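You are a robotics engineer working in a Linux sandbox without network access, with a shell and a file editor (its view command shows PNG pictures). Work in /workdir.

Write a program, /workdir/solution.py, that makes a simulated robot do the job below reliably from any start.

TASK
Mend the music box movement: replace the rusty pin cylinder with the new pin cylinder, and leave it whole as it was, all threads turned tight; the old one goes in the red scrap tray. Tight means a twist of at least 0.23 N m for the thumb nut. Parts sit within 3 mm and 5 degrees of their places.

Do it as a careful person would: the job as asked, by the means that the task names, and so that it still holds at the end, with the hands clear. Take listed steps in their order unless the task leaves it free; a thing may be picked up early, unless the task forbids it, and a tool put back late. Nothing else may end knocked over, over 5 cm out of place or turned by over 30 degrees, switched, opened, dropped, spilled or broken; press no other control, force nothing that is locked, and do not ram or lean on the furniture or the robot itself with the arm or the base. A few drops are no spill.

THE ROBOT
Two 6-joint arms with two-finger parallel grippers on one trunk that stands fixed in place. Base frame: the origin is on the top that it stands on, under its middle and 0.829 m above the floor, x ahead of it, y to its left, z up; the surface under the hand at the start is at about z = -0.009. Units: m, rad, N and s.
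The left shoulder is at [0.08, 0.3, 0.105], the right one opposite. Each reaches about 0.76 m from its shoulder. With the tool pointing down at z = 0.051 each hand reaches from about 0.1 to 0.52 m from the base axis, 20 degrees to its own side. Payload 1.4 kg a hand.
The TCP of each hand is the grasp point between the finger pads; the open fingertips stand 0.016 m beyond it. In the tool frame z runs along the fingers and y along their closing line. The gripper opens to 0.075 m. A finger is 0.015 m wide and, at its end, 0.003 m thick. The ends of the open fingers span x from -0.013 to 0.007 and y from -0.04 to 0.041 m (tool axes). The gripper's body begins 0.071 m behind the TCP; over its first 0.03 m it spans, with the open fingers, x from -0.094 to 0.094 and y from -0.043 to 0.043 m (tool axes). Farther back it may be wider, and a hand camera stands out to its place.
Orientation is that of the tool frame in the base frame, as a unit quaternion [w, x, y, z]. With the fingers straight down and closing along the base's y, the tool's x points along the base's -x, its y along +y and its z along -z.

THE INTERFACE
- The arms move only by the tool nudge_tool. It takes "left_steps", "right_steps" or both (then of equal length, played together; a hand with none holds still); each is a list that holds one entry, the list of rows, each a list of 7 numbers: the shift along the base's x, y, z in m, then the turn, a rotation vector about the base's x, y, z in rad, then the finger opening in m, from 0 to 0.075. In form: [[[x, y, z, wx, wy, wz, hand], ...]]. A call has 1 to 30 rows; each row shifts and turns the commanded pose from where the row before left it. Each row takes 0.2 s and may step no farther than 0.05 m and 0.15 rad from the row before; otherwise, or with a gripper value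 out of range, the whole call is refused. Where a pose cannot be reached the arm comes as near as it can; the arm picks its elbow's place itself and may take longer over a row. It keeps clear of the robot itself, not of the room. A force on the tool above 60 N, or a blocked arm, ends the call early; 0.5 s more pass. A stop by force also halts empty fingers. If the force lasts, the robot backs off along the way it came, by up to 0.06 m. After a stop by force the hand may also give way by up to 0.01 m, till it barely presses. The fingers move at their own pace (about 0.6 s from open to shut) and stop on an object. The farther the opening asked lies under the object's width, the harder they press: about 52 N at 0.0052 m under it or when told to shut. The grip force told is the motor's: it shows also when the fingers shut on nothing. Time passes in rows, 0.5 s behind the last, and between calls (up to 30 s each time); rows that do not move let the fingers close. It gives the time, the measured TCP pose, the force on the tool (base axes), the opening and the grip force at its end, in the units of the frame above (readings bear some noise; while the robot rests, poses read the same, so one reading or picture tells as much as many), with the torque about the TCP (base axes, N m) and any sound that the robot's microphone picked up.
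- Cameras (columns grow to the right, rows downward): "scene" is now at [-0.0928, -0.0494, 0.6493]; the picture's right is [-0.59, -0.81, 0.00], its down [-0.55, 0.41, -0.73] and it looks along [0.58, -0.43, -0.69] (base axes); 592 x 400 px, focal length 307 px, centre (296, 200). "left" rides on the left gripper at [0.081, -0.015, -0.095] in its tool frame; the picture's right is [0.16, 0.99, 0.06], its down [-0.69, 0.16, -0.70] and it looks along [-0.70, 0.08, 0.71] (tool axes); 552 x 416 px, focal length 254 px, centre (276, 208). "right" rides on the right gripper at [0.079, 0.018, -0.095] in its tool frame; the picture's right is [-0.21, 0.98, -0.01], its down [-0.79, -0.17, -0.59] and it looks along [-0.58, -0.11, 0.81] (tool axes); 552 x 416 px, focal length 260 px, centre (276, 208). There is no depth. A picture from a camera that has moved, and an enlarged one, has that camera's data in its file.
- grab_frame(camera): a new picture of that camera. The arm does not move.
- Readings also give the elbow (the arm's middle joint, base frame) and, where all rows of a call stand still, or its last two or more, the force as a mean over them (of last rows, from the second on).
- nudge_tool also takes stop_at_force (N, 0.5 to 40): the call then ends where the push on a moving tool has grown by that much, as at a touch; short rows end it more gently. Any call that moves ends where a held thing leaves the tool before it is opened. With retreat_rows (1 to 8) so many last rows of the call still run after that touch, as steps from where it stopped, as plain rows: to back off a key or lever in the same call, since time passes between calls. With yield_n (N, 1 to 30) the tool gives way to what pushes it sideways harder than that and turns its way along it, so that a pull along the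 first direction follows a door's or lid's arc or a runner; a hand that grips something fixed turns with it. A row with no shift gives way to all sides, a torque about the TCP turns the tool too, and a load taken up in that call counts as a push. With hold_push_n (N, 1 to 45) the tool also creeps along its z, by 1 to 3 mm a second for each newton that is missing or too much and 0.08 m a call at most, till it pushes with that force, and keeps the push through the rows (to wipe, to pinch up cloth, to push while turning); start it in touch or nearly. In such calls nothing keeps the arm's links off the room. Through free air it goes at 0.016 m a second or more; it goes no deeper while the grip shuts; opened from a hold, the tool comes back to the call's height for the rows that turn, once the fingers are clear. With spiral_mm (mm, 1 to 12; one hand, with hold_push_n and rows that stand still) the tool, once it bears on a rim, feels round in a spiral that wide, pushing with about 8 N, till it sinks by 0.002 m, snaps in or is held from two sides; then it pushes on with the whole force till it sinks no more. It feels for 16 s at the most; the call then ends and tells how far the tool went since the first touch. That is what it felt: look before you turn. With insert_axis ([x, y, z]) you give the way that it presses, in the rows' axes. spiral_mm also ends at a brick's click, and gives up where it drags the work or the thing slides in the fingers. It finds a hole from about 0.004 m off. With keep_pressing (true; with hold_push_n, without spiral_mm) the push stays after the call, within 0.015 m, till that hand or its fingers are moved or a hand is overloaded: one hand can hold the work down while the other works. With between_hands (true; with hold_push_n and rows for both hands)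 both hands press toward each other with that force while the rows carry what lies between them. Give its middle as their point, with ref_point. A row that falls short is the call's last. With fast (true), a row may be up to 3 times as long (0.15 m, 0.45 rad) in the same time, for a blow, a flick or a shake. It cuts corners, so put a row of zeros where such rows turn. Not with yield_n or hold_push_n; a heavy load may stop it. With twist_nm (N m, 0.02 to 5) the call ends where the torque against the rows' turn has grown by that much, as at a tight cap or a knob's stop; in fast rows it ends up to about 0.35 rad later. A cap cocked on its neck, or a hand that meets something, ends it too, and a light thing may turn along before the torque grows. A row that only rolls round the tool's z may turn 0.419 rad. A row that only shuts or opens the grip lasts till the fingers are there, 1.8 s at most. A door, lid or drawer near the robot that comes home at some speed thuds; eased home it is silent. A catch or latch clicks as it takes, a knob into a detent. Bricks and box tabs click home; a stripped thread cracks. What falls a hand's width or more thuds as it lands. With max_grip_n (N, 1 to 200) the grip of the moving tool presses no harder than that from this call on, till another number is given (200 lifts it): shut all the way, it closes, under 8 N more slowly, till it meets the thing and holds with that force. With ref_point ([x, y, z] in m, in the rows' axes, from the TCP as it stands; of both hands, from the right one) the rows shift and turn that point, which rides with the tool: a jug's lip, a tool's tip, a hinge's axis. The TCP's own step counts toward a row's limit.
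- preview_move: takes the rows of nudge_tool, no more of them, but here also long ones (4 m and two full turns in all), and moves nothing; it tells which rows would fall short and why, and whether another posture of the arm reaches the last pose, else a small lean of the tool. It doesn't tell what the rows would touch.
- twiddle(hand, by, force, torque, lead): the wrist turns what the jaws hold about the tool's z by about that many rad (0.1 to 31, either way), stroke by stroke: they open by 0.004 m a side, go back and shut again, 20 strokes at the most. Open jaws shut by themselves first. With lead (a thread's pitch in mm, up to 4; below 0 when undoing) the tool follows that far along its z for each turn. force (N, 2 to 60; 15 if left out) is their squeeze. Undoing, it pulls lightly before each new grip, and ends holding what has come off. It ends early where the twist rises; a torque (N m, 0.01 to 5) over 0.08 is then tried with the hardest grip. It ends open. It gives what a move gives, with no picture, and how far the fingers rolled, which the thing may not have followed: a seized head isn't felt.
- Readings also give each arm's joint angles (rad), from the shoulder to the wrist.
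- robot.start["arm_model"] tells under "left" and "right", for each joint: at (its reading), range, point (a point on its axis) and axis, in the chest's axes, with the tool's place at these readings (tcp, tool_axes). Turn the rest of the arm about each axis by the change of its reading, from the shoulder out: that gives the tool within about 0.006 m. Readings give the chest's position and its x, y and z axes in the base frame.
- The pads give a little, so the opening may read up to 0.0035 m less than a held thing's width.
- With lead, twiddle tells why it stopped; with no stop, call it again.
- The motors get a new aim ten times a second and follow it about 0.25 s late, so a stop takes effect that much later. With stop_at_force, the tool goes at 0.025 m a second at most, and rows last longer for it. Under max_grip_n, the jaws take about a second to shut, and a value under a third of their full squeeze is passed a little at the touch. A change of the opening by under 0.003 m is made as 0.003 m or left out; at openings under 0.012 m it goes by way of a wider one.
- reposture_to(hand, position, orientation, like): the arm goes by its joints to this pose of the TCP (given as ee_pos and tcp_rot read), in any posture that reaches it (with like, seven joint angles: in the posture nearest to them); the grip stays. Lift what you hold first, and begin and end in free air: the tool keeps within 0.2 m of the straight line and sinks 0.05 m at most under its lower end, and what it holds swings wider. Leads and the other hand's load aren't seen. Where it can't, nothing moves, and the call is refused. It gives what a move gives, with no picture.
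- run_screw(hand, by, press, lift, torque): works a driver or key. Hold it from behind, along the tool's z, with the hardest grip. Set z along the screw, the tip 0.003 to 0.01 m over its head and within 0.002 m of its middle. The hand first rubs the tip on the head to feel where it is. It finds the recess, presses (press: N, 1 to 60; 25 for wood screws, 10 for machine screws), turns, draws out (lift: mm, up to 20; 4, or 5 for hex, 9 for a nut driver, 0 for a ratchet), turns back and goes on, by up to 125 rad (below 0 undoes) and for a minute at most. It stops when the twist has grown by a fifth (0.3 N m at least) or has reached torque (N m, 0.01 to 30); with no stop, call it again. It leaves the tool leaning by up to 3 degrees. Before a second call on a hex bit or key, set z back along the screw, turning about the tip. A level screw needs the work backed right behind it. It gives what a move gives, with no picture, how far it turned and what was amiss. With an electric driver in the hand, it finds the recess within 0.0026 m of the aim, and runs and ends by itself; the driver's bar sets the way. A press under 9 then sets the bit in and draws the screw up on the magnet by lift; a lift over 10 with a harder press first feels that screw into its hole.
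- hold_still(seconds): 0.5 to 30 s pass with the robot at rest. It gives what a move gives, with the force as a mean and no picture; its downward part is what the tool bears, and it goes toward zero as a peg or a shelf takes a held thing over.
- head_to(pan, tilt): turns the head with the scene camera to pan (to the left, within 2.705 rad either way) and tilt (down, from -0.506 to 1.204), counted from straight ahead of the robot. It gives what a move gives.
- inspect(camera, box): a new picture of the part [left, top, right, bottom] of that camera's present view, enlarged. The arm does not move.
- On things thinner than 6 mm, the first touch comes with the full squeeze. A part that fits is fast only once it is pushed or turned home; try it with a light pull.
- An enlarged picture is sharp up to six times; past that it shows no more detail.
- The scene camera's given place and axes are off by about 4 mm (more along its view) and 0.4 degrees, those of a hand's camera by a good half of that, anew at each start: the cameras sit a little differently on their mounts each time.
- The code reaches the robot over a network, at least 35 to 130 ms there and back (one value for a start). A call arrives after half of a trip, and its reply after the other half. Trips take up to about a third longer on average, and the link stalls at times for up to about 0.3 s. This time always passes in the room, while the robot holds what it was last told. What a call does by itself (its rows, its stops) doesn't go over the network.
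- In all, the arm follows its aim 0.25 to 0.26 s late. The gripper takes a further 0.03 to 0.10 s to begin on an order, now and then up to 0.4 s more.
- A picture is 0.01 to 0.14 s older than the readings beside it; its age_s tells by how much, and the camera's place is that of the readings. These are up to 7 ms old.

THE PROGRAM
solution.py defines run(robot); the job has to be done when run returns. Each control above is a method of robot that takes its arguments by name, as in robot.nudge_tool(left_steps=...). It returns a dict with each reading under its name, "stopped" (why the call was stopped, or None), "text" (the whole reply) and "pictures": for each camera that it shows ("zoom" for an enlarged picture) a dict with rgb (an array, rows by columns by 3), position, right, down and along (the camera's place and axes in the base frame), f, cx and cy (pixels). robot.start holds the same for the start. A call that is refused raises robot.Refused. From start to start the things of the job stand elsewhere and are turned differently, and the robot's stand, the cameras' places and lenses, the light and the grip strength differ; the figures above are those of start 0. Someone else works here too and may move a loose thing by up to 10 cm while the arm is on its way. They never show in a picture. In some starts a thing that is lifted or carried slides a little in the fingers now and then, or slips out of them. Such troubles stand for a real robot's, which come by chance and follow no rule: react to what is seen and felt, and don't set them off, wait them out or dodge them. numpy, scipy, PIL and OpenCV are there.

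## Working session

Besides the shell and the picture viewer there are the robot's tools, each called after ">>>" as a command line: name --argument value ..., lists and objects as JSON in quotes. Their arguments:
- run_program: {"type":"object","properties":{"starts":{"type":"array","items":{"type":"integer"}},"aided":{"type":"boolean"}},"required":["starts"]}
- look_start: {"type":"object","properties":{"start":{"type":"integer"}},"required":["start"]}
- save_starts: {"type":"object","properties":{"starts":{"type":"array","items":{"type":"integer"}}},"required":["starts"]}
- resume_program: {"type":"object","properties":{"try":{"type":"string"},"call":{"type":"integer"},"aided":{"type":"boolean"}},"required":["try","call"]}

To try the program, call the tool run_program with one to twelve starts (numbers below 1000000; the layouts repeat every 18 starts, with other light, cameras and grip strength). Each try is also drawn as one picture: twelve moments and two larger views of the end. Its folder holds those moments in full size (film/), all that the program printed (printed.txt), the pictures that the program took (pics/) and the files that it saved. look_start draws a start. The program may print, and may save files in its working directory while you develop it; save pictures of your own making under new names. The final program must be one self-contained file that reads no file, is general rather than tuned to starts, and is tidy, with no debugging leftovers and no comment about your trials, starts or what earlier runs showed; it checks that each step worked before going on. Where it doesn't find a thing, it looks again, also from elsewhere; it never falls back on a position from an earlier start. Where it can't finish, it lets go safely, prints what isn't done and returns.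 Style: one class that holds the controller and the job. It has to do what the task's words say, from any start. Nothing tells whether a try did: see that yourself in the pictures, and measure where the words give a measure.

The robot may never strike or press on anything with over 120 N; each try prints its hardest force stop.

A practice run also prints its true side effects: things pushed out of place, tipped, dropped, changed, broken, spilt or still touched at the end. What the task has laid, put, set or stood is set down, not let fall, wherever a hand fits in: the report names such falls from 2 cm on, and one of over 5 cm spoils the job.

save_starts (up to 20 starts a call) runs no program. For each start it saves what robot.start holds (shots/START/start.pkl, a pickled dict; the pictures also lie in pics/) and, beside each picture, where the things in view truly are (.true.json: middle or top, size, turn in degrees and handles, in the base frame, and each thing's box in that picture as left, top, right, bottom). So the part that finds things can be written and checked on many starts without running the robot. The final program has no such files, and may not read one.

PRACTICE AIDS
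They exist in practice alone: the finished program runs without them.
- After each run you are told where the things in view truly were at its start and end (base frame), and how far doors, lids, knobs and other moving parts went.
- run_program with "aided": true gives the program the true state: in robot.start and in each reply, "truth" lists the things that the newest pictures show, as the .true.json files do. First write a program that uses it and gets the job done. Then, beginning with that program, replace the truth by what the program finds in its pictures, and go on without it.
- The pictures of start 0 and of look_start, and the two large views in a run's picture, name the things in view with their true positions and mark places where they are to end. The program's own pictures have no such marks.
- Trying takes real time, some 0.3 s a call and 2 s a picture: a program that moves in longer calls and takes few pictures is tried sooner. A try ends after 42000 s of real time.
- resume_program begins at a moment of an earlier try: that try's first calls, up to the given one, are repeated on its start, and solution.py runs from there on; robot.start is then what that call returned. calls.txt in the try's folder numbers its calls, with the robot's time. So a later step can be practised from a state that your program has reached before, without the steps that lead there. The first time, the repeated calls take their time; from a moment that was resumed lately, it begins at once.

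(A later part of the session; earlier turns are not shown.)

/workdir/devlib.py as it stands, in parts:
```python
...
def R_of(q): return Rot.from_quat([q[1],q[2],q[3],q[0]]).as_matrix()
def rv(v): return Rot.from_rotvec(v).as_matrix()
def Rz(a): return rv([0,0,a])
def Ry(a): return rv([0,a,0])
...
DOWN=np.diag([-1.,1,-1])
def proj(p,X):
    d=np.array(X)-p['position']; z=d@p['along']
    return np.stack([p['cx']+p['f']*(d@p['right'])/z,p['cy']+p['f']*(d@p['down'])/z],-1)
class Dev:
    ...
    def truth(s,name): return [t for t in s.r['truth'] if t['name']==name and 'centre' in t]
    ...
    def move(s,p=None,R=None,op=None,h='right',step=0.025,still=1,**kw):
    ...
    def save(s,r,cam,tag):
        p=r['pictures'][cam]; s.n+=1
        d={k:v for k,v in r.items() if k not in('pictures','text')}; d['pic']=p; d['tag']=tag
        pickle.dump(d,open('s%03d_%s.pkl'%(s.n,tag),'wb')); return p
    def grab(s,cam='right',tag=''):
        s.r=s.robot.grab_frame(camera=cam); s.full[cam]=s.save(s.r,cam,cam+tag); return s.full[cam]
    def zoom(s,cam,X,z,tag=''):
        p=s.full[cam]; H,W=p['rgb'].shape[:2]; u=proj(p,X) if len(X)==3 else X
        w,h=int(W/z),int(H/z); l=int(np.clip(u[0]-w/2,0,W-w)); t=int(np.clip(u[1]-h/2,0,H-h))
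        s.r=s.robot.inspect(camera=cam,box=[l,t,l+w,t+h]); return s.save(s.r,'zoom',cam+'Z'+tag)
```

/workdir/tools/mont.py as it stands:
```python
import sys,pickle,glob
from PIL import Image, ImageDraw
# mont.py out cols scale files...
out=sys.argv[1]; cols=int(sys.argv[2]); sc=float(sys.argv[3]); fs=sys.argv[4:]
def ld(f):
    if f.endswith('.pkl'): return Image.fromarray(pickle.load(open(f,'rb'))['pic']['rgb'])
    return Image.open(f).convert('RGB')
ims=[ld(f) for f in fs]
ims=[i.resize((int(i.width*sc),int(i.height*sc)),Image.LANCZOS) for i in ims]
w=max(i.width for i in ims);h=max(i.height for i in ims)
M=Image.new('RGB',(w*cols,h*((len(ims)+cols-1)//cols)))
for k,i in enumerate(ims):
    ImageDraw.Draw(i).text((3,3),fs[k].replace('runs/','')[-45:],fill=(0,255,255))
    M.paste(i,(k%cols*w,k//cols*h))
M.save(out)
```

View /workdir/pics/a.png

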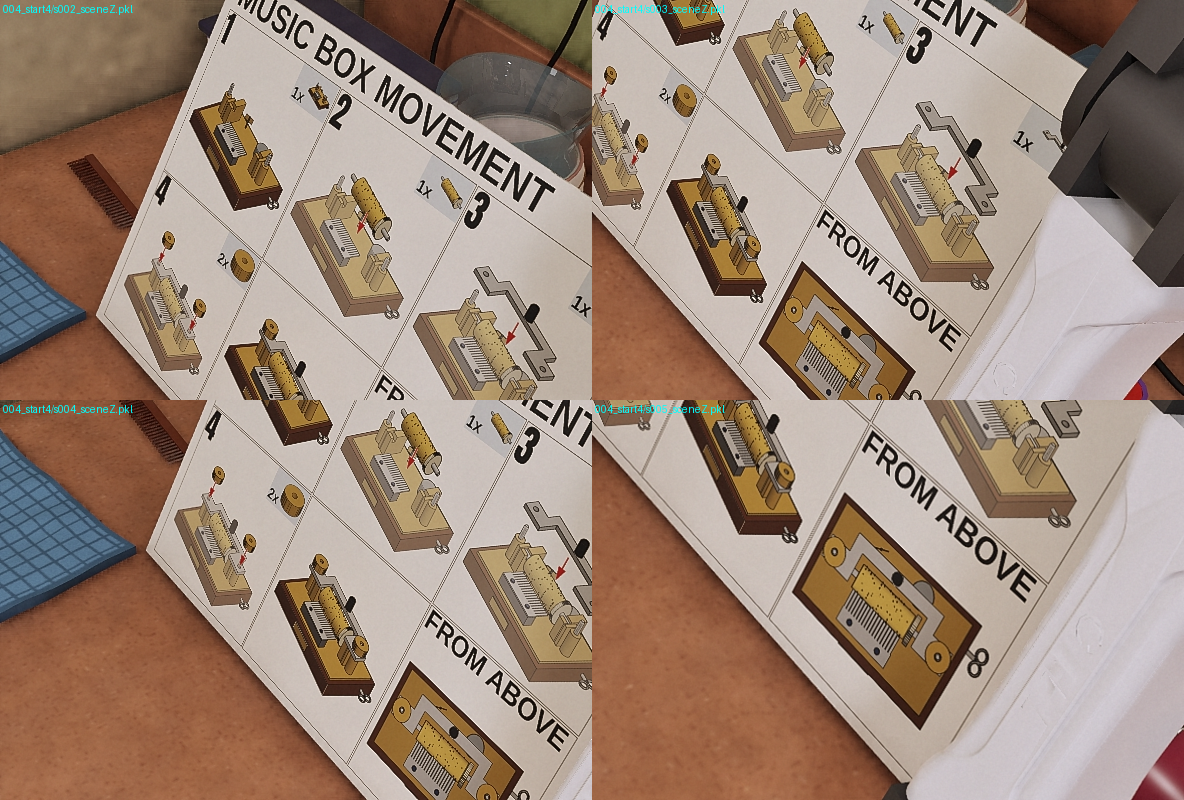

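View /workdir/pics/b.png

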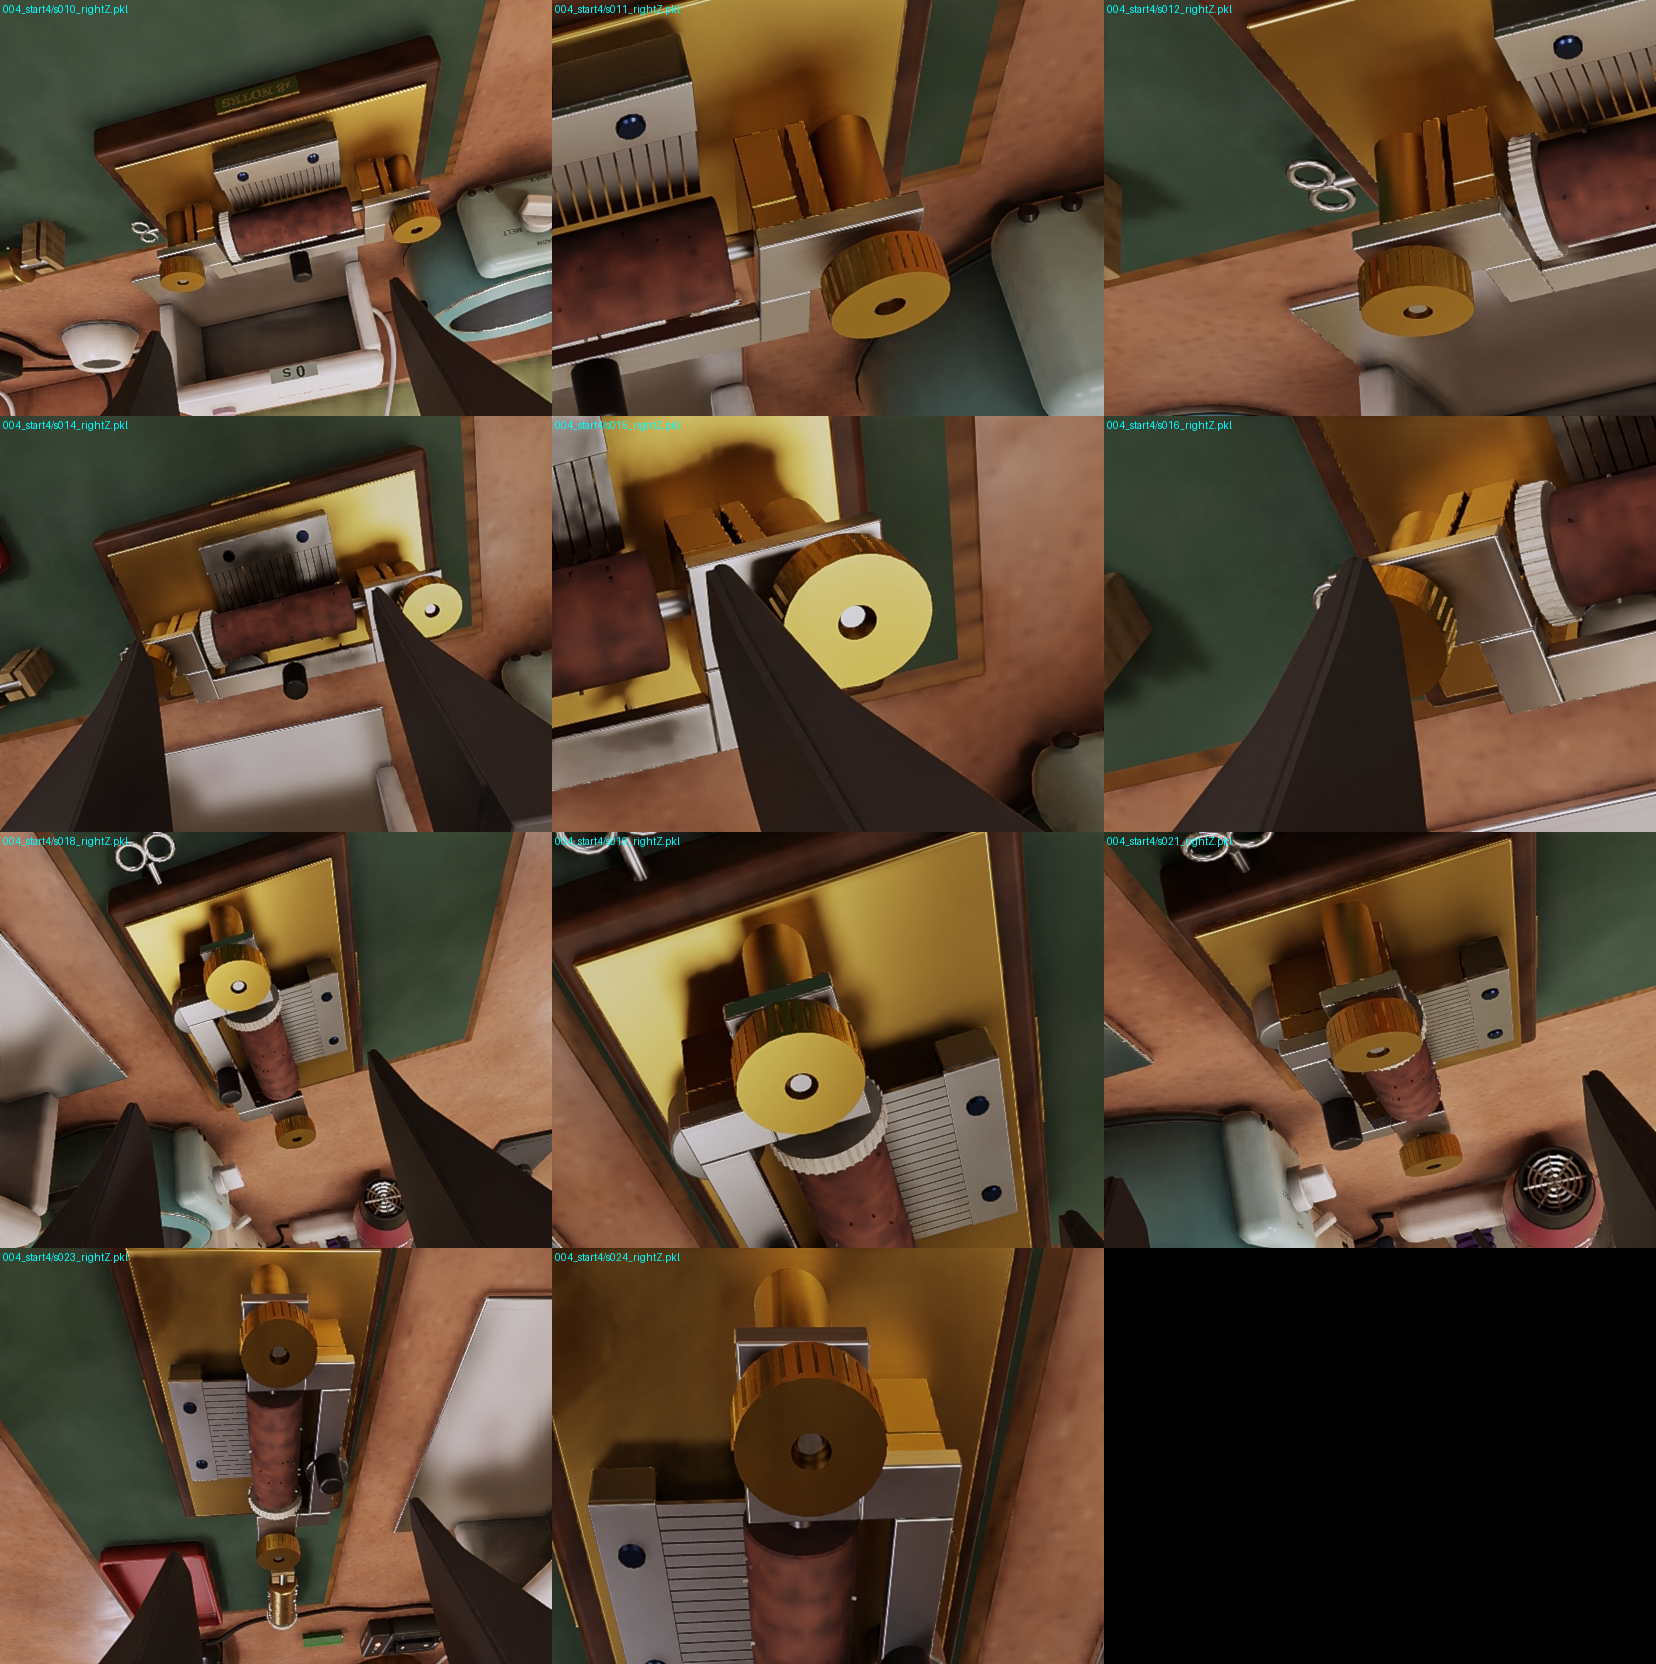

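```bash
cd /workdir; cat > /tmp/a.py <<'E'
import sys; sys.path.insert(0,'/workdir')
from devlib import *
from PIL import Image
np.set_printoptions(precision=3,suppress=True,linewidth=200)
ims=[]
for s in [0]+list(range(2,18)):
    d=pickle.load(open(f'shots/{s}/start.pkl','rb'))
    p=d['pictures']['right']; R=R_of(d['right_tcp_rot'])
    sc=d['pictures']['scene']
    print(s,R.T@(p['position']-d['right_ee_pos']),R.T@p['along'],R.T@p['right'],p['f'],p['rgb'].shape,'scene',sc['position'],sc['f'],sc['rgb'].shape)
    ims.append(np.array(Image.fromarray(p['rgb']).resize((368,277))))
Image.fromarray(np.vstack([np.hstack(ims[i:i+4]) for i in range(0,16,4)])).save('pics/a.png')
E
python3 /tmp/a.py
```

```text
0 [ 0.078  0.018 -0.095] [-0.579 -0.115  0.807] [-0.209  0.978 -0.011] 259.7 (416, 552, 3) scene [-0.093 -0.049  0.649] 306.7 (400, 592, 3)
2 [ 0.08   0.018 -0.096] [-0.716 -0.094  0.692] [-0.212  0.973 -0.087] 236.3 (416, 552, 3) scene [-0.102 -0.03   0.626] 231.2 (400, 592, 3)
3 [ 0.082  0.019 -0.097] [-0.697 -0.139  0.704] [-0.222  0.975 -0.027] 217.0 (416, 552, 3) scene [-0.097 -0.045  0.64 ] 233.4 (400, 592, 3)
4 [ 0.086  0.015 -0.1  ] [-0.611 -0.089  0.786] [-0.219  0.974 -0.06 ] 218.7 (416, 552, 3) scene [-0.078 -0.003  0.647] 243.1 (400, 592, 3)
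5 [ 0.077  0.018 -0.096] [-0.7   -0.155  0.697] [-0.253  0.967 -0.04 ] 269.4 (416, 552, 3) scene [-0.098 -0.018  0.625] 304.6 (400, 592, 3)
6 [ 0.078  0.015 -0.1  ] [-0.599 -0.13   0.79 ] [-0.165  0.986  0.037] 245.7 (416, 552, 3) scene [-0.108 -0.036  0.624] 224.5 (400, 592, 3)
7 [ 0.083  0.016 -0.096] [-0.601 -0.111  0.791] [-0.116  0.992  0.051] 224.8 (416, 552, 3) scene [-0.1   -0.034  0.629] 258.8 (400, 592, 3)
8 [ 0.08   0.021 -0.098] [-0.636 -0.162  0.754] [-0.217  0.976  0.026] 251.7 (416, 552, 3) scene [-0.097 -0.052  0.645] 253.7 (400, 592, 3)
9 [ 0.076  0.016 -0.096] [-0.688 -0.129  0.714] [-0.153  0.988  0.032] 248.0 (416, 552, 3) scene [-0.091 -0.018  0.631] 235.8 (400, 592, 3)
10 [ 0.083  0.016 -0.096] [-0.652 -0.18   0.736] [-0.237  0.971  0.027] 247.7 (416, 552, 3) scene [-0.1   -0.05   0.641] 304.8 (400, 592, 3)
11 [ 0.075  0.014 -0.095] [-0.696 -0.101  0.71 ] [-0.145  0.989 -0.002] 221.6 (416, 552, 3) scene [-0.091 -0.041  0.643] 298.8 (400, 592, 3)
12 [ 0.081  0.012 -0.094] [-0.691 -0.072  0.719] [-0.191  0.978 -0.085] 226.3 (416, 552, 3) scene [-0.085 -0.04   0.653] 236.8 (400, 592, 3)
13 [ 0.075  0.019 -0.095] [-0.642 -0.112  0.759] [-0.259  0.963 -0.077] 233.3 (416, 552, 3) scene [-0.122 -0.055  0.627] 261.3 (400, 592, 3)
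14 [ 0.08   0.017 -0.099] [-0.673 -0.158  0.723] [-0.17   0.984  0.056] 218.9 (416, 552, 3) scene [-0.079 -0.024  0.651] 245.1 (400, 592, 3)
15 [ 0.082  0.019 -0.095] [-0.606 -0.095  0.79 ] [-0.222  0.974 -0.053] 225.8 (416, 552, 3) scene [-0.102 -0.047  0.636] 307.6 (400, 592, 3)
16 [ 0.083  0.015 -0.096] [-0.681 -0.076  0.728] [-0.165  0.985 -0.051] 253.3 (416, 552, 3) scene [-0.092 -0.013  0.63 ] 228.5 (400, 592, 3)
17 [ 0.08   0.014 -0.095] [-0.653 -0.175  0.737] [-0.255  0.967  0.003] 235.2 (416, 552, 3) scene [-0.091 -0.036  0.64 ] 232.7 (400, 592, 3)
```

View /workdir/pics/a.png

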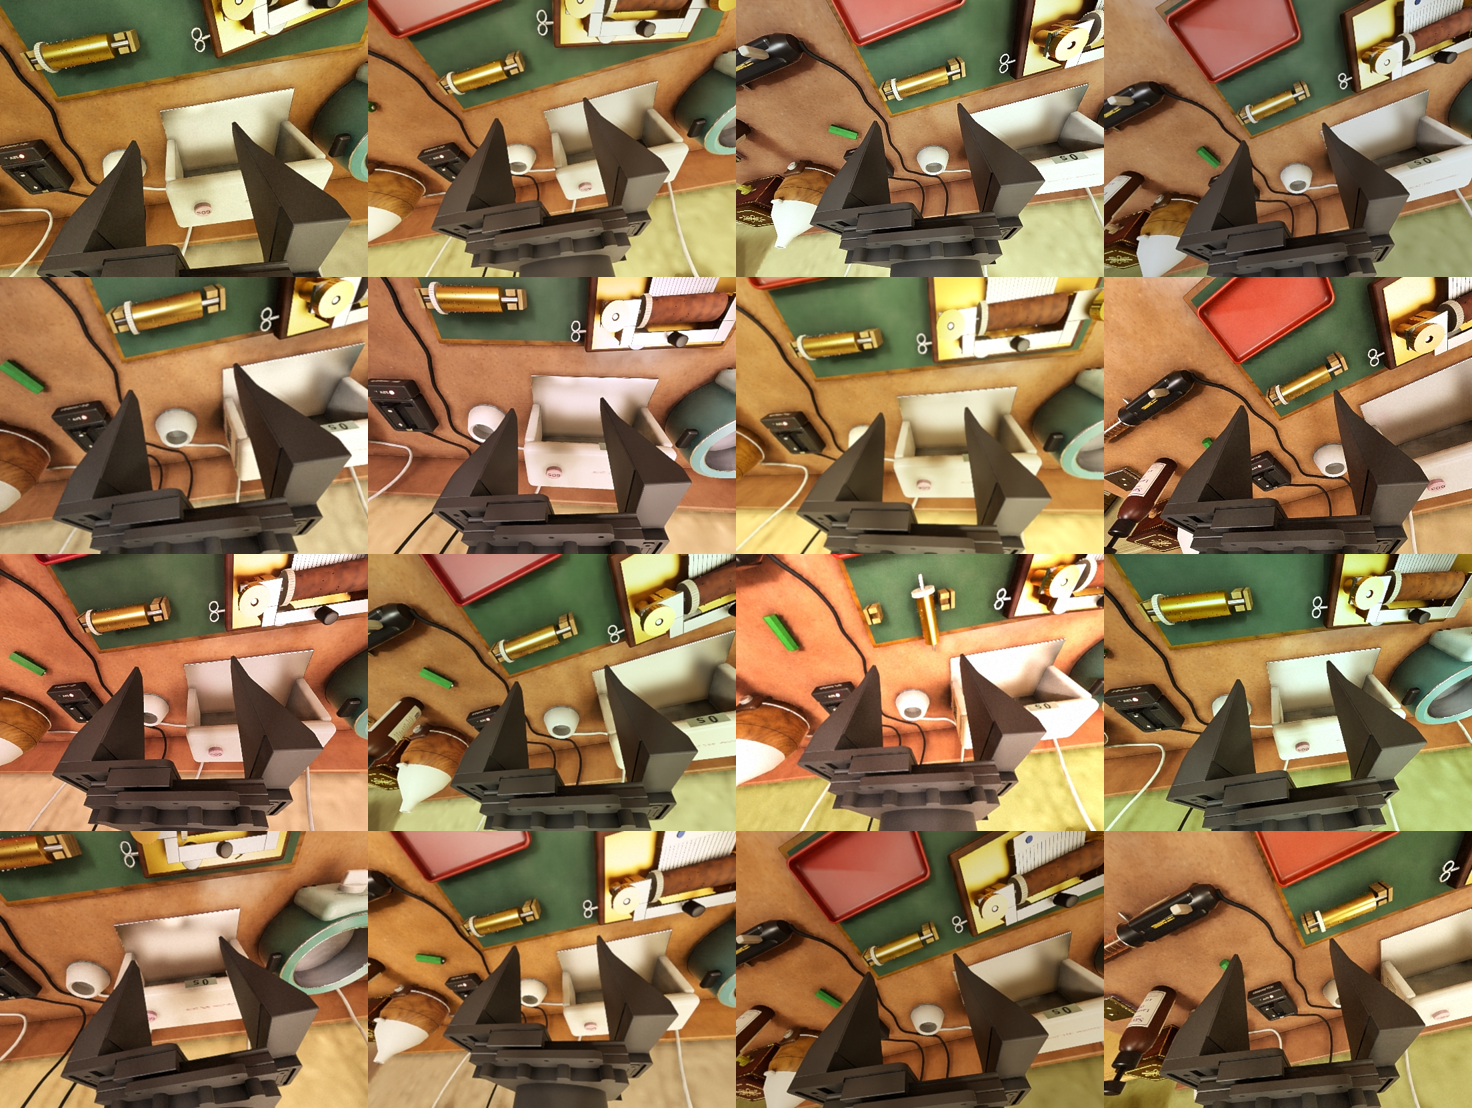

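```bash
cd /workdir; cat > /tmp/ba.py <<'E'
import sys,glob; sys.path.insert(0,'/workdir')
from devlib import *
from scipy.optimize import least_squares
np.set_printoptions(precision=2,suppress=True,linewidth=200)
obs={10:((0,0),dict(FR=(115,167),FL=(426,84),sR=(243,176),sL=(313,157),nR=(183,281),nL=(417,229),cR=(215,171),cL=(334,140),kn=(302,277))),
11:((552,0),dict(sL=(630,126),nL=(889,305),cL=(694,81),kLo=(923,208),kLi=(760,252),kLb=(808,331))),
12:((1104,0),dict(sR=(1567,46),nR=(1417,311),FR=(1248,27),cR=(1496,38),kRo=(1354,249),kRi=(1499,217),kRb=(1510,302))),
14:((0,416),dict(FR=(108,555),FL=(414,471),sR=(229,556),sL=(302,536),nL=(432,609),kn=(295,688),cR=(201,551),cL=(328,516),kRb=(200,703),kRi=(194,632))),
18:((0,832),dict(BR=(125,927),FR=(330,858),FL=(354,1072),sR=(326,997),sL=(333,1041),nR=(238,987),nL=(296,1138),kn=(231,1097))),
19:((552,832),dict(BR=(575,964),sR=(977,1105),sL=(991,1193),nR=(801,1085),cR=(997,1062),cL=(1016,1212),kRb=(681,1131),kRo=(833,986),kRo2=(725,1017))),
21:((1104,832),dict(BR=(1194,937),FR=(1511,839),sR=(1490,993),sL=(1495,1033),nR=(1378,1051),nL=(1432,1166),kn=(1347,1143),kRb=(1281,1054),kRo=(1399,983))),
23:((0,1248),dict(sL=(189,1407),sR=(201,1464),nL=(279,1352),nR=(278,1558),kn=(332,1484),FR=(195,1516),cL=(169,1381),kLb=(354,1362))),
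24:((552,1248),dict(sL=(631,1555),nL=(811,1450),cL=(589,1503),kLb=(961,1466),kLo=(737,1343),kLo2=(868,1342),kLi=(749,1523)))}
pics={k:pickle.load(open(glob.glob('runs/004_start4/s%03d*'%k)[0],'rb'))['pic'] for k in obs}
names=sorted({n for o in obs.values() for n in o[1]})
M=Rz(np.radians(8.2)); O=np.array([0.360,-0.110,0.002])
def cam(k,x):
    p=dict(pics[k]); R=rv(x[:3])
    for a in('right','down','along'): p[a]=R@p[a]
    p['position']=p['position']+x[3:]; return p
def res(x):
    P=x[:3*len(names)].reshape(-1,3); C=x[3*len(names):].reshape(-1,6); r=[]
    D=dict(zip(names,P))
    for (k,(off,o)),c in zip(obs.items(),C):
        p=cam(k,c)
        for n,u in o.items(): r+=list(proj(p,O+M@D[n])-(np.array(u)+0.5-off))
        r+=list(c[:3]/0.1)+list(c[3:]/0.02)
    r+=list((D['nL'][:2]-[0,.063])*1e5)+list((D['nR']-[0,-.063,0.064])*1e5)
    r+=[(D['FR'][2]-D['FL'][2])*1e5,(D['FR'][2]-D['BR'][2])*1e5]
    r+=[(D[n][2]-D['kRo'][2])*1e4 for n in names if n[:2] in('kR','kL')]
    return np.array(r)
x0=np.r_[np.tile([0,0,0.04],len(names)),np.zeros(6*len(obs))]
s=least_squares(res,x0,x_scale=0.01); print(np.sqrt(np.mean(s.fun**2)))
for n,p in zip(names,s.x[:3*len(names)].reshape(-1,3)): print(n,p*1000)
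C=s.x[3*len(names):].reshape(-1,6)
for k,c in zip(obs,C): print(k,np.degrees(c[:3]),c[3:]*1000)
pickle.dump({k:cam(k,c) for k,c in zip(obs,C)},open('/tmp/cams.pkl','wb'))
E
python3 /tmp/ba.py
```

```text
0.514283574656904
BR [ 39.55 -74.05  22.2 ]
FL [-47.66  73.95  22.2 ]
FR [-47.53 -74.22  22.2 ]
cL [-41.65  31.25  34.13]
cR [-41.48 -27.22  34.6 ]
kLb [27.95 50.67 51.62]
kLi [-10.13  39.35  51.65]
kLo [-10.5   72.18  51.54]
kLo2 [ 9.77 72.53 51.6 ]
kRb [ 28.17 -49.85  51.57]
kRi [ -9.46 -39.69  51.63]
kRo [-10.34 -72.14  51.6 ]
kRo2 [ 10.16 -72.78  51.6 ]
kn [22.64 -0.1  66.06]
nL [-0.   63.   64.81]
nR [  0. -63.  64.]
sL [-35.48  18.82  34.98]
sR [-35.36 -15.4   35.13]
10 [-1.59  2.86 -1.68] [5.44 3.44 1.85]
11 [ 0.05  1.76 -0.27] [ 4.69 -4.78 -3.93]
12 [-0.92  2.76 -1.1 ] [4.52 0.25 1.61]
14 [-0.53  2.19 -1.74] [7.78 2.03 2.54]
18 [-0.92  2.83 -1.71] [-3.68  0.2  -0.36]
19 [-0.87  2.48 -1.46] [-3.78  0.52 -0.7 ]
21 [ 0.16  2.53 -1.53] [-3.09  2.41  1.44]
23 [-0.67  0.88 -1.93] [ 9.72 -4.47 -3.33]
24 [-0.88  1.63 -1.7 ] [11.35 -4.53 -4.68]
```

```bash
cd /workdir; cat > exp.py <<'E'
def run(robot):
    d=Dev(robot)
    cy=d.truth('rusty pin cylinder')[0]; c=np.array(cy['centre']); yaw=np.radians(cy['yaw']+90)
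    nuts=[np.array(t['centre']) for t in d.truth('thumb nut')]
    robot.head_to(pan=-0.25,tilt=0.95)
    M=Rz(yaw)
    P=np.array([0.22,-0.02,0.07])
    d.move(P+[0,-0.1,0.05],DOWN)
    d.move(P+[0,0,0.0],DOWN)
    d.move([0.30,0.22,0.15],Rz(-1.57)@Ry(-0.3)@DOWN,h='left')
    d.move([0.22,0.10,0.12],Rz(-1.57)@Ry(-0.75)@DOWN,h='left')
    for op in (0.075,0.04,0.022,0.0):
        d.move(op=op,still=4); d.grab(); tip=np.array(d.r['right_ee_pos'])-[0,0,0.008]
        d.zoom('right',tip,2 if op>0.03 else 5)
    d.grab('left'); d.zoom('left',tip,4)
    d.move(P,Rz(1.57)@DOWN,op=0.024); d.grab('left'); d.zoom('left',tip,4)
    d.move([0.30,0.22,0.15],Rz(-1.57)@Ry(-0.3)@DOWN,h='left')
    d.move(P+[0,0,0.05],DOWN)
    n=nuts[1]
    d.move(n+[0,0,0.06],M@DOWN,op=0.045); d.grab(); d.zoom('right',c,1.6)
    d.move(n+[0,0,0.03]); d.grab(); d.zoom('right',n,3)
    # stiction test
    p0=n+[0,0,0.04]
    for ax in range(3):
        for v in [0,1,2,3,4,3,2,1,0,-1,-2,-3,-4,-3,-2,-1,0]:
            d.move(p0+np.eye(3)[ax]*v*0.001,still=0); d.p('   q',d.r['right_joint angles'])
E
cat devlib.py exp.py > solution.py
```

```text
(no output)
```

>>> run_program --starts '[4]' --aided true

```text
start 4: the program crashed; ended at 13 s after 7 calls; force stops 0; side effects: none; picture: runs/005_start4/film.png
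truly, at the start (base frame, m): new pin cylinder middle [0.395, -0.307, 0.025], turned -82.0 degrees; bearing keeper middle [0.369, -0.109, 0.059], turned -82.0 degrees; thumb nut middle [0.351, -0.048, 0.061], turned 93.0 degrees; thumb nut middle [0.369, -0.172, 0.059], turned -82.0 degrees; rusty pin cylinder middle [0.36, -0.11, 0.045], turned -82.0 degrees; red scrap tray top [0.301, -0.317, 0.006], turned -82.0 degrees; roller heater lid middle [0.471, 0.294, 0.096], turned to -0.0 degrees (shut 0.0, open 95.0); roller heater middle [0.472, 0.294, 0.03], turned -82.0 degrees; roller heater switch middle [0.413, 0.21, 0.023], turned to -0.0 degrees (shut 0.0, open 50.0); red scrap tray middle [0.301, -0.317, 0.01], turned -82.0 degrees; hot roller middle [0.294, 0.375, 0.025], turned 98.0 degrees; repair board middle [0.331, -0.196, 0.012], turned -82.0 degrees; hair dryer middle [0.282, 0.282, 0.03], turned -82.0 degrees; hair dryer cord middle [0.498, 0.446, 0.05]; curling wand cord middle [0.582, -0.358, 0.044]; cleaner start button middle [0.354, 0.474, 0.02], slid to -0.0 (shut 0.0, open 0.003)
truly, at the end (base frame, m): new pin cylinder middle [0.395, -0.307, 0.025], turned -82.0 degrees; bearing keeper middle [0.369, -0.109, 0.059], turned -82.0 degrees; thumb nut middle [0.351, -0.048, 0.061], turned 93.0 degrees; thumb nut middle [0.369, -0.172, 0.059], turned -82.0 degrees; rusty pin cylinder middle [0.36, -0.11, 0.045], turned -82.0 degrees; red scrap tray top [0.301, -0.317, 0.006], turned -82.0 degrees; music box movement middle [0.355, -0.111, 0.033], turned -82.0 degrees; hair dryer middle [0.282, 0.282, 0.03], turned -82.0 degrees; wax heat dial middle [0.408, 0.058, 0.035], turned to 0.0 degrees (shut 0.0, open 140.0); repair board middle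 [0.331, -0.196, 0.012], turned -82.0 degrees; roller heater switch middle [0.413, 0.21, 0.023], turned to -0.0 degrees (shut 0.0, open 50.0); wax warmer middle [0.495, 0.07, 0.032], turned -82.0 degrees; hot roller middle [0.294, 0.375, 0.025], turned 98.0 degrees; red scrap tray middle [0.301, -0.317, 0.01], turned -82.0 degrees; roller heater lid middle [0.471, 0.294, 0.096], turned to -0.0 degrees (shut 0.0, open 95.0); roller heater middle [0.472, 0.294, 0.03], turned -82.0 degrees
truly, parts that move: roller heater lid turns from 0 (shut) to 95 (open) degrees: -0 at the start, -0 to -0 on the way, -0 at the end; roller heater switch turns from 0 (shut) to 50 (open) degrees: -0 at the start, -0 to -0 on the way, -0 at the end; cleaner start button slides from 0 (shut) to 3 (open) mm: -0 at the start, -0 to -0 on the way, -0 at the end; wax heat dial turns from 0 (shut) to 140 (open) degrees: 0 at the start, 0 to 0 on the way, 0 at the end
Traceback (most recent call last):
  File "solution.py", line 58, in run
    d.move(op=op,still=4); d.grab(); tip=np.array(d.r['right_ee_pos'])-[0,0,0.008]
                                                  ~~~^^^^^^^^^^^^^^^^
KeyError: 'right_ee_pos'
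```

```bash
cd /workdir; python3 - <<'E'
s=open('devlib.py').read()
s=s.replace("d={k:v for k,v in r.items() if k not in('pictures','text')}","s.r={**s.r,**r}; d={k:v for k,v in s.r.items() if k not in('pictures','text')}")
s=s.replace("s.r=s.robot.grab_frame(camera=cam); s.full[cam]=s.save(s.r,","r=s.robot.grab_frame(camera=cam); s.full[cam]=s.save(r,")
s=s.replace("s.r=s.robot.inspect(camera=cam,box=[l,t,l+w,t+h]); return s.save(s.r,","r=s.robot.inspect(camera=cam,box=[l,t,l+w,t+h]); return s.save(r,")
open('devlib.py','w').write(s)
E
cat runs/005_start4/log.txt; python3 -c "
import pickle;print(pickle.load(open('runs/004_start4/s010_rightZ.pkl','rb')).keys())"; cat devlib.py exp.py > solution.py
```

```text
move [ 0.22 -0.12  0.12] 4.0 [0.2196, -0.1184, 0.1195] rot [-0.1  0.8  0.3] F [2.8, 1.1, 1.4] M [0.05, 0.1, 0.03] op 0.075 0.0 None []
move [ 0.22 -0.02  0.07] 5.8 [0.2167, -0.0222, 0.0699] rot [-0.1  0.8  0.2] F [-1.5, -4.4, -1.0] M [0.02, 0.07, 0.03] op 0.075 0.0 None []
move [0.3  0.22 0.15] 9.3 [0.3037, 0.2216, 0.1501] rot [-12.7 -13.5 -88.4] F [3.5, 0.9, 1.5] M [0.0, -0.02, -0.02] op 0.075 0.0 None []
move [0.22 0.1  0.12] 11.3 [0.2218, 0.1022, 0.1207] rot [-33.  -33.  -85.1] F [2.5, -0.2, 2.3] M [0.05, 0.0, 0.01] op 0.075 0.0 None []
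move [ 0.22 -0.02  0.07] 12.9 [0.2167, -0.0223, 0.0699] rot [-0.1  0.8  0.2] F [-1.7, -3.1, -1.0] M [0.02, 0.05, 0.03] op 0.075 0.1 None []
dict_keys(['stopped', '2.00 times; it has an f, cx and cy of its own', 'truth', 'pic', 'tag'])
```

>>> run_program --starts '[4]' --aided true

```text
start 4: the program ran to its end; ended at 68 s after 81 calls; force stops 0; side effects: none; picture: runs/006_start4/film.png
truly, at the start (base frame, m): new pin cylinder middle [0.395, -0.307, 0.025], turned -82.0 degrees; bearing keeper middle [0.369, -0.109, 0.059], turned -82.0 degrees; thumb nut middle [0.351, -0.048, 0.061], turned 93.0 degrees; thumb nut middle [0.369, -0.172, 0.059], turned -82.0 degrees; rusty pin cylinder middle [0.36, -0.11, 0.045], turned -82.0 degrees; red scrap tray top [0.301, -0.317, 0.006], turned -82.0 degrees; roller heater lid middle [0.471, 0.294, 0.096], turned to -0.0 degrees (shut 0.0, open 95.0); roller heater middle [0.472, 0.294, 0.03], turned -82.0 degrees; roller heater switch middle [0.413, 0.21, 0.023], turned to -0.0 degrees (shut 0.0, open 50.0); red scrap tray middle [0.301, -0.317, 0.01], turned -82.0 degrees; hot roller middle [0.294, 0.375, 0.025], turned 98.0 degrees; repair board middle [0.331, -0.196, 0.012], turned -82.0 degrees; hair dryer middle [0.282, 0.282, 0.03], turned -82.0 degrees; hair dryer cord middle [0.498, 0.446, 0.05]; curling wand cord middle [0.582, -0.358, 0.044]; cleaner start button middle [0.354, 0.474, 0.02], slid to -0.0 (shut 0.0, open 0.003)
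truly, at the end (base frame, m): new pin cylinder middle [0.395, -0.307, 0.025], turned -82.0 degrees; bearing keeper middle [0.369, -0.109, 0.059], turned -82.0 degrees; thumb nut middle [0.351, -0.048, 0.061], turned 93.0 degrees; thumb nut middle [0.369, -0.172, 0.059], turned -82.0 degrees; rusty pin cylinder middle [0.36, -0.11, 0.045], turned -82.0 degrees; red scrap tray top [0.301, -0.317, 0.006], turned -82.0 degrees; music box movement middle [0.355, -0.111, 0.033], turned -82.0 degrees; repair board middle [0.331, -0.196, 0.012], turned -82.0 degrees; red scrap tray middle [0.301, -0.317, 0.01], turned -82.0 degrees; nail lamp button middle [0.562, -0.188, 0.104], slid to -0.0 (shut 0.0, open 0.003); nail lamp middle [0.534, -0.136, 0.047], turned -82.0 degrees; hair dryer middle [0.282, 0.282, 0.03], turned -82.0 degrees; wax heat dial middle [0.408, 0.058, 0.035], turned to 0.0 degrees (shut 0.0, open 140.0); toothbrush charger middle [0.585, -0.311, 0.012], turned -82.0 degrees; wax warmer middle [0.495, 0.07, 0.032], turned -82.0 degrees; curling wand cord middle [0.582, -0.358, 0.044]
truly, parts that move: roller heater lid turns from 0 (shut) to 95 (open) degrees: -0 at the start, -0 to -0 on the way, -0 at the end; roller heater switch turns from 0 (shut) to 50 (open) degrees: -0 at the start, -0 to -0 on the way, -0 at the end; cleaner start button slides from 0 (shut) to 3 (open) mm: -0 at the start, -0 to -0 on the way, -0 at the end; wax heat dial turns from 0 (shut) to 140 (open) degrees: 0 at the start, 0 to 0 on the way, 0 at the end; nail lamp button slides from 0 (shut) to 3 (open) mm: -0 at the start, -0 to -0 on the way, -0 at the end
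```

```bash
cd /workdir; R=runs/006_start4; tail -102 $R/log.txt | paste - - | sed 's/op 0.*None//; s/ M \[[^]]*\]//; s/move //' | tr -d ',' | awk 'NR<=14 || (NR>18&&NR<=31) || (NR>35 && NR<48)'; python3 tools/mont.py pics/a.png 3 1 $R/s00[68]*Z*.pkl $R/s01*Z*.pkl
```

```text
[ 0.369 -0.172  0.099] 29.4 [0.3672 -0.1735 0.0912] rot [ -0.6   0.4 -56.7] F [-3.2 -0.5 -2.7]  []	   q [0.267 0.288 0.0 1.628 1.236 1.574 1.258]
[ 0.37  -0.172  0.099] 30.2 [0.369 -0.1727 0.0934] rot [ -0.4   0.  -56.7] F [-4.0 -0.9 -2.0]  []	   q [0.267 0.288 0.0 1.618 1.239 1.574 1.257]
[ 0.371 -0.172  0.099] 30.9 [0.3704 -0.1733 0.0944] rot [ -0.2  -0.1 -56.8] F [-3.3 -0.1 -1.7]  []	   q [0.264 0.291 0.0 1.611 1.241 1.574 1.255]
[ 0.372 -0.172  0.099] 31.7 [0.3715 -0.173 0.0947] rot [ -0.2  -0.1 -56.8] F [-3.6 -0.6 -1.7]  []	   q [0.265 0.295 0.0 1.606 1.243 1.574 1.255]
[ 0.373 -0.172  0.099] 32.5 [0.3721 -0.1729 0.095] rot [ -0.2  -0.1 -56.8] F [-4.4 -0.8 -0.8]  []	   q [0.265 0.298 0.0 1.6 1.244 1.574 1.255]
[ 0.372 -0.172  0.099] 33.3 [0.3721 -0.173 0.0951] rot [ -0.2  -0.1 -56.7] F [-2.1 -0.3 -1.5]  []	   q [0.264 0.297 0.0 1.6 1.244 1.574 1.255]
[ 0.371 -0.172  0.099] 34.0 [0.3723 -0.1732 0.0952] rot [ -0.2  -0.1 -56.7] F [-0.6 0.0 0.0]  []	   q [0.264 0.297 0.0 1.6 1.244 1.574 1.253]
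[ 0.37  -0.172  0.099] 34.8 [0.3722 -0.1729 0.0952] rot [ -0.2  -0.1 -56.7] F [-0.2 1.1 0.8]  []	   q [0.265 0.297 0.0 1.6 1.244 1.574 1.255]
[ 0.369 -0.172  0.099] 35.6 [0.3722 -0.1729 0.0952] rot [ -0.2  -0.1 -56.7] F [0.9 0.5 1.2]  []	   q [0.265 0.297 0.0 1.6 1.244 1.574 1.255]
[ 0.368 -0.172  0.099] 36.4 [0.3706 -0.1731 0.0937] rot [ -0.4   0.1 -56.7] F [4.6 0.7 1.1]  []	   q [0.265 0.297 0.0 1.607 1.244 1.574 1.255]
[ 0.367 -0.172  0.099] 37.2 [0.3682 -0.1738 0.0918] rot [ -0.7   0.6 -56.7] F [1.1 1.7 0.2]  []	   q [0.265 0.297 0.0 1.616 1.244 1.574 1.255]
[ 0.366 -0.172  0.099] 38.0 [0.368 -0.1738 0.0917] rot [ -0.8   0.5 -56.7] F [3.0 1.6 0.2]  []	   q [0.265 0.295 0.0 1.618 1.243 1.574 1.255]
[ 0.365 -0.172  0.099] 38.7 [0.3672 -0.1733 0.0917] rot [ -0.8   0.5 -56.6] F [3.9 1.3 1.2]  []	   q [0.267 0.291 0.0 1.623 1.243 1.574 1.255]
[ 0.366 -0.172  0.099] 39.5 [0.3667 -0.1733 0.0917] rot [ -0.7   0.4 -56.6] F [1.7 -0.1 0.7]  []	   q [0.267 0.29 0.0 1.627 1.241 1.576 1.255]
[ 0.369 -0.171  0.099] 43.4 [0.3672 -0.1738 0.0919] rot [ -0.7   0.4 -56.6] F [-2.1 -0.7 -1.9]  []	   q [0.265 0.29 0.0 1.623 1.241 1.576 1.255]
[ 0.369 -0.17   0.099] 44.2 [0.3669 -0.1731 0.092] rot [ -0.7   0.4 -56.5] F [-2.7 -1.1 -1.6]  []	   q [0.269 0.29 0.0 1.623 1.241 1.576 1.255]
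[ 0.369 -0.169  0.099] 45.0 [0.3668 -0.1728 0.0921] rot [ -0.7   0.4 -56.5] F [-1.8 -0.1 -1.3]  []	   q [0.269 0.29 0.0 1.623 1.241 1.574 1.255]
[ 0.369 -0.168  0.099] 45.7 [0.367 -0.1718 0.0926] rot [ -0.6   0.4 -56.5] F [-2.9 -0.5 -1.1]  []	   q [0.271 0.29 0.0 1.621 1.241 1.574 1.257]
[ 0.369 -0.169  0.099] 46.5 [0.3674 -0.1718 0.0929] rot [ -0.6   0.2 -56.5] F [-2.1 -1.3 -0.9]  []	   q [0.271 0.29 0.0 1.62 1.241 1.574 1.257]
[ 0.369 -0.17   0.099] 47.3 [0.3674 -0.1721 0.0929] rot [ -0.6   0.2 -56.5] F [-2.0 -0.4 -2.2]  []	   q [0.271 0.29 0.0 1.62 1.241 1.574 1.257]
[ 0.369 -0.171  0.099] 48.1 [0.3681 -0.173 0.0929] rot [ -0.6   0.2 -56.6] F [-1.4 -0.3 -0.4]  []	   q [0.267 0.29 0.0 1.62 1.241 1.576 1.257]
[ 0.369 -0.172  0.099] 48.9 [0.3679 -0.1731 0.093] rot [ -0.6   0.2 -56.6] F [-1.8 0.3 -1.1]  []	   q [0.267 0.29 0.0 1.62 1.241 1.576 1.257]
[ 0.369 -0.173  0.099] 49.6 [0.3679 -0.1735 0.093] rot [ -0.6   0.2 -56.7] F [-1.6 -0.4 -0.3]  []	   q [0.265 0.29 0.0 1.62 1.241 1.576 1.255]
[ 0.369 -0.174  0.099] 50.4 [0.3685 -0.1747 0.0929] rot [ -0.6   0.2 -56.6] F [0.0 0.9 -0.1]  []	   q [0.262 0.29 0.0 1.62 1.241 1.576 1.251]
[ 0.369 -0.175  0.099] 51.2 [0.3688 -0.176 0.0931] rot [ -0.6   0.2 -56.7] F [-0.2 1.0 -1.4]  []	   q [0.258 0.29 0.0 1.62 1.241 1.576 1.248]
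[ 0.369 -0.176  0.099] 52.0 [0.3686 -0.1766 0.0929] rot [ -0.6   0.2 -56.7] F [0.6 0.4 -0.2]  []	   q [0.257 0.29 0.0 1.62 1.241 1.576 1.246]
[ 0.369 -0.175  0.099] 52.8 [0.3686 -0.1765 0.0929] rot [ -0.6   0.2 -56.7] F [0.4 -0.6 -1.2]  []	   q [0.257 0.29 0.0 1.62 1.241 1.576 1.246]
[ 0.369 -0.172  0.1  ] 56.6 [0.3683 -0.1749 0.0931] rot [ -0.6   0.2 -56.5] F [-2.3 0.1 -1.5]  []	   q [0.262 0.29 0.0 1.62 1.241 1.576 1.248]
[ 0.369 -0.172  0.101] 57.4 [0.3681 -0.175 0.0932] rot [ -0.6   0.2 -56.5] F [-1.5 -0.8 -0.9]  []	   q [0.262 0.29 0.0 1.62 1.243 1.576 1.248]
[ 0.369 -0.172  0.102] 58.2 [0.3683 -0.1746 0.0941] rot [ -0.6   0.2 -56.5] F [-1.6 -1.4 -1.8]  []	   q [0.264 0.29 0.0 1.614 1.246 1.576 1.248]
[ 0.369 -0.172  0.103] 59.0 [0.3685 -0.1747 0.0955] rot [ -0.5   0.1 -56.5] F [-1.8 -2.0 -1.6]  []	   q [0.262 0.29 0.0 1.611 1.25 1.576 1.248]
[ 0.369 -0.172  0.102] 59.8 [0.3687 -0.1747 0.0954] rot [ -0.5   0.1 -56.5] F [-2.7 -0.8 -0.3]  []	   q [0.262 0.29 0.0 1.611 1.25 1.576 1.248]
[ 0.369 -0.172  0.101] 60.5 [0.3688 -0.1746 0.0954] rot [ -0.5   0.1 -56.5] F [1.0 0.2 -0.3]  []	   q [0.262 0.29 0.0 1.611 1.248 1.576 1.248]
[ 0.369 -0.172  0.1  ] 61.3 [0.369 -0.1745 0.0954] rot [ -0.4   0.1 -56.5] F [0.6 -0.2 -0.5]  []	   q [0.262 0.29 0.0 1.611 1.248 1.576 1.248]
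[ 0.369 -0.172  0.099] 62.1 [0.3697 -0.1747 0.095] rot [ -0.4   0.  -56.5] F [0.4 0.1 1.6]  []	   q [0.262 0.29 0.0 1.611 1.244 1.576 1.248]
[ 0.369 -0.172  0.098] 62.9 [0.3704 -0.1746 0.0951] rot [ -0.1  -0.1 -56.5] F [1.6 0.5 2.0]  []	   q [0.262 0.29 0.0 1.611 1.243 1.576 1.248]
[ 0.369 -0.172  0.097] 63.7 [0.3705 -0.174 0.0945] rot [ -0.1  -0.1 -56.5] F [2.6 -0.2 1.3]  []	   q [0.262 0.29 0.0 1.614 1.237 1.576 1.248]
[ 0.369 -0.172  0.096] 64.4 [0.3707 -0.174 0.0937] rot [ -0.1  -0.1 -56.5] F [1.3 -0.6 1.4]  []	   q [0.262 0.29 0.0 1.616 1.236 1.576 1.248]
[ 0.369 -0.172  0.095] 65.2 [0.3708 -0.1739 0.0934] rot [ -0.1  -0.2 -56.5] F [0.8 0.0 0.3]  []	   q [0.262 0.29 0.0 1.618 1.234 1.576 1.248]
```

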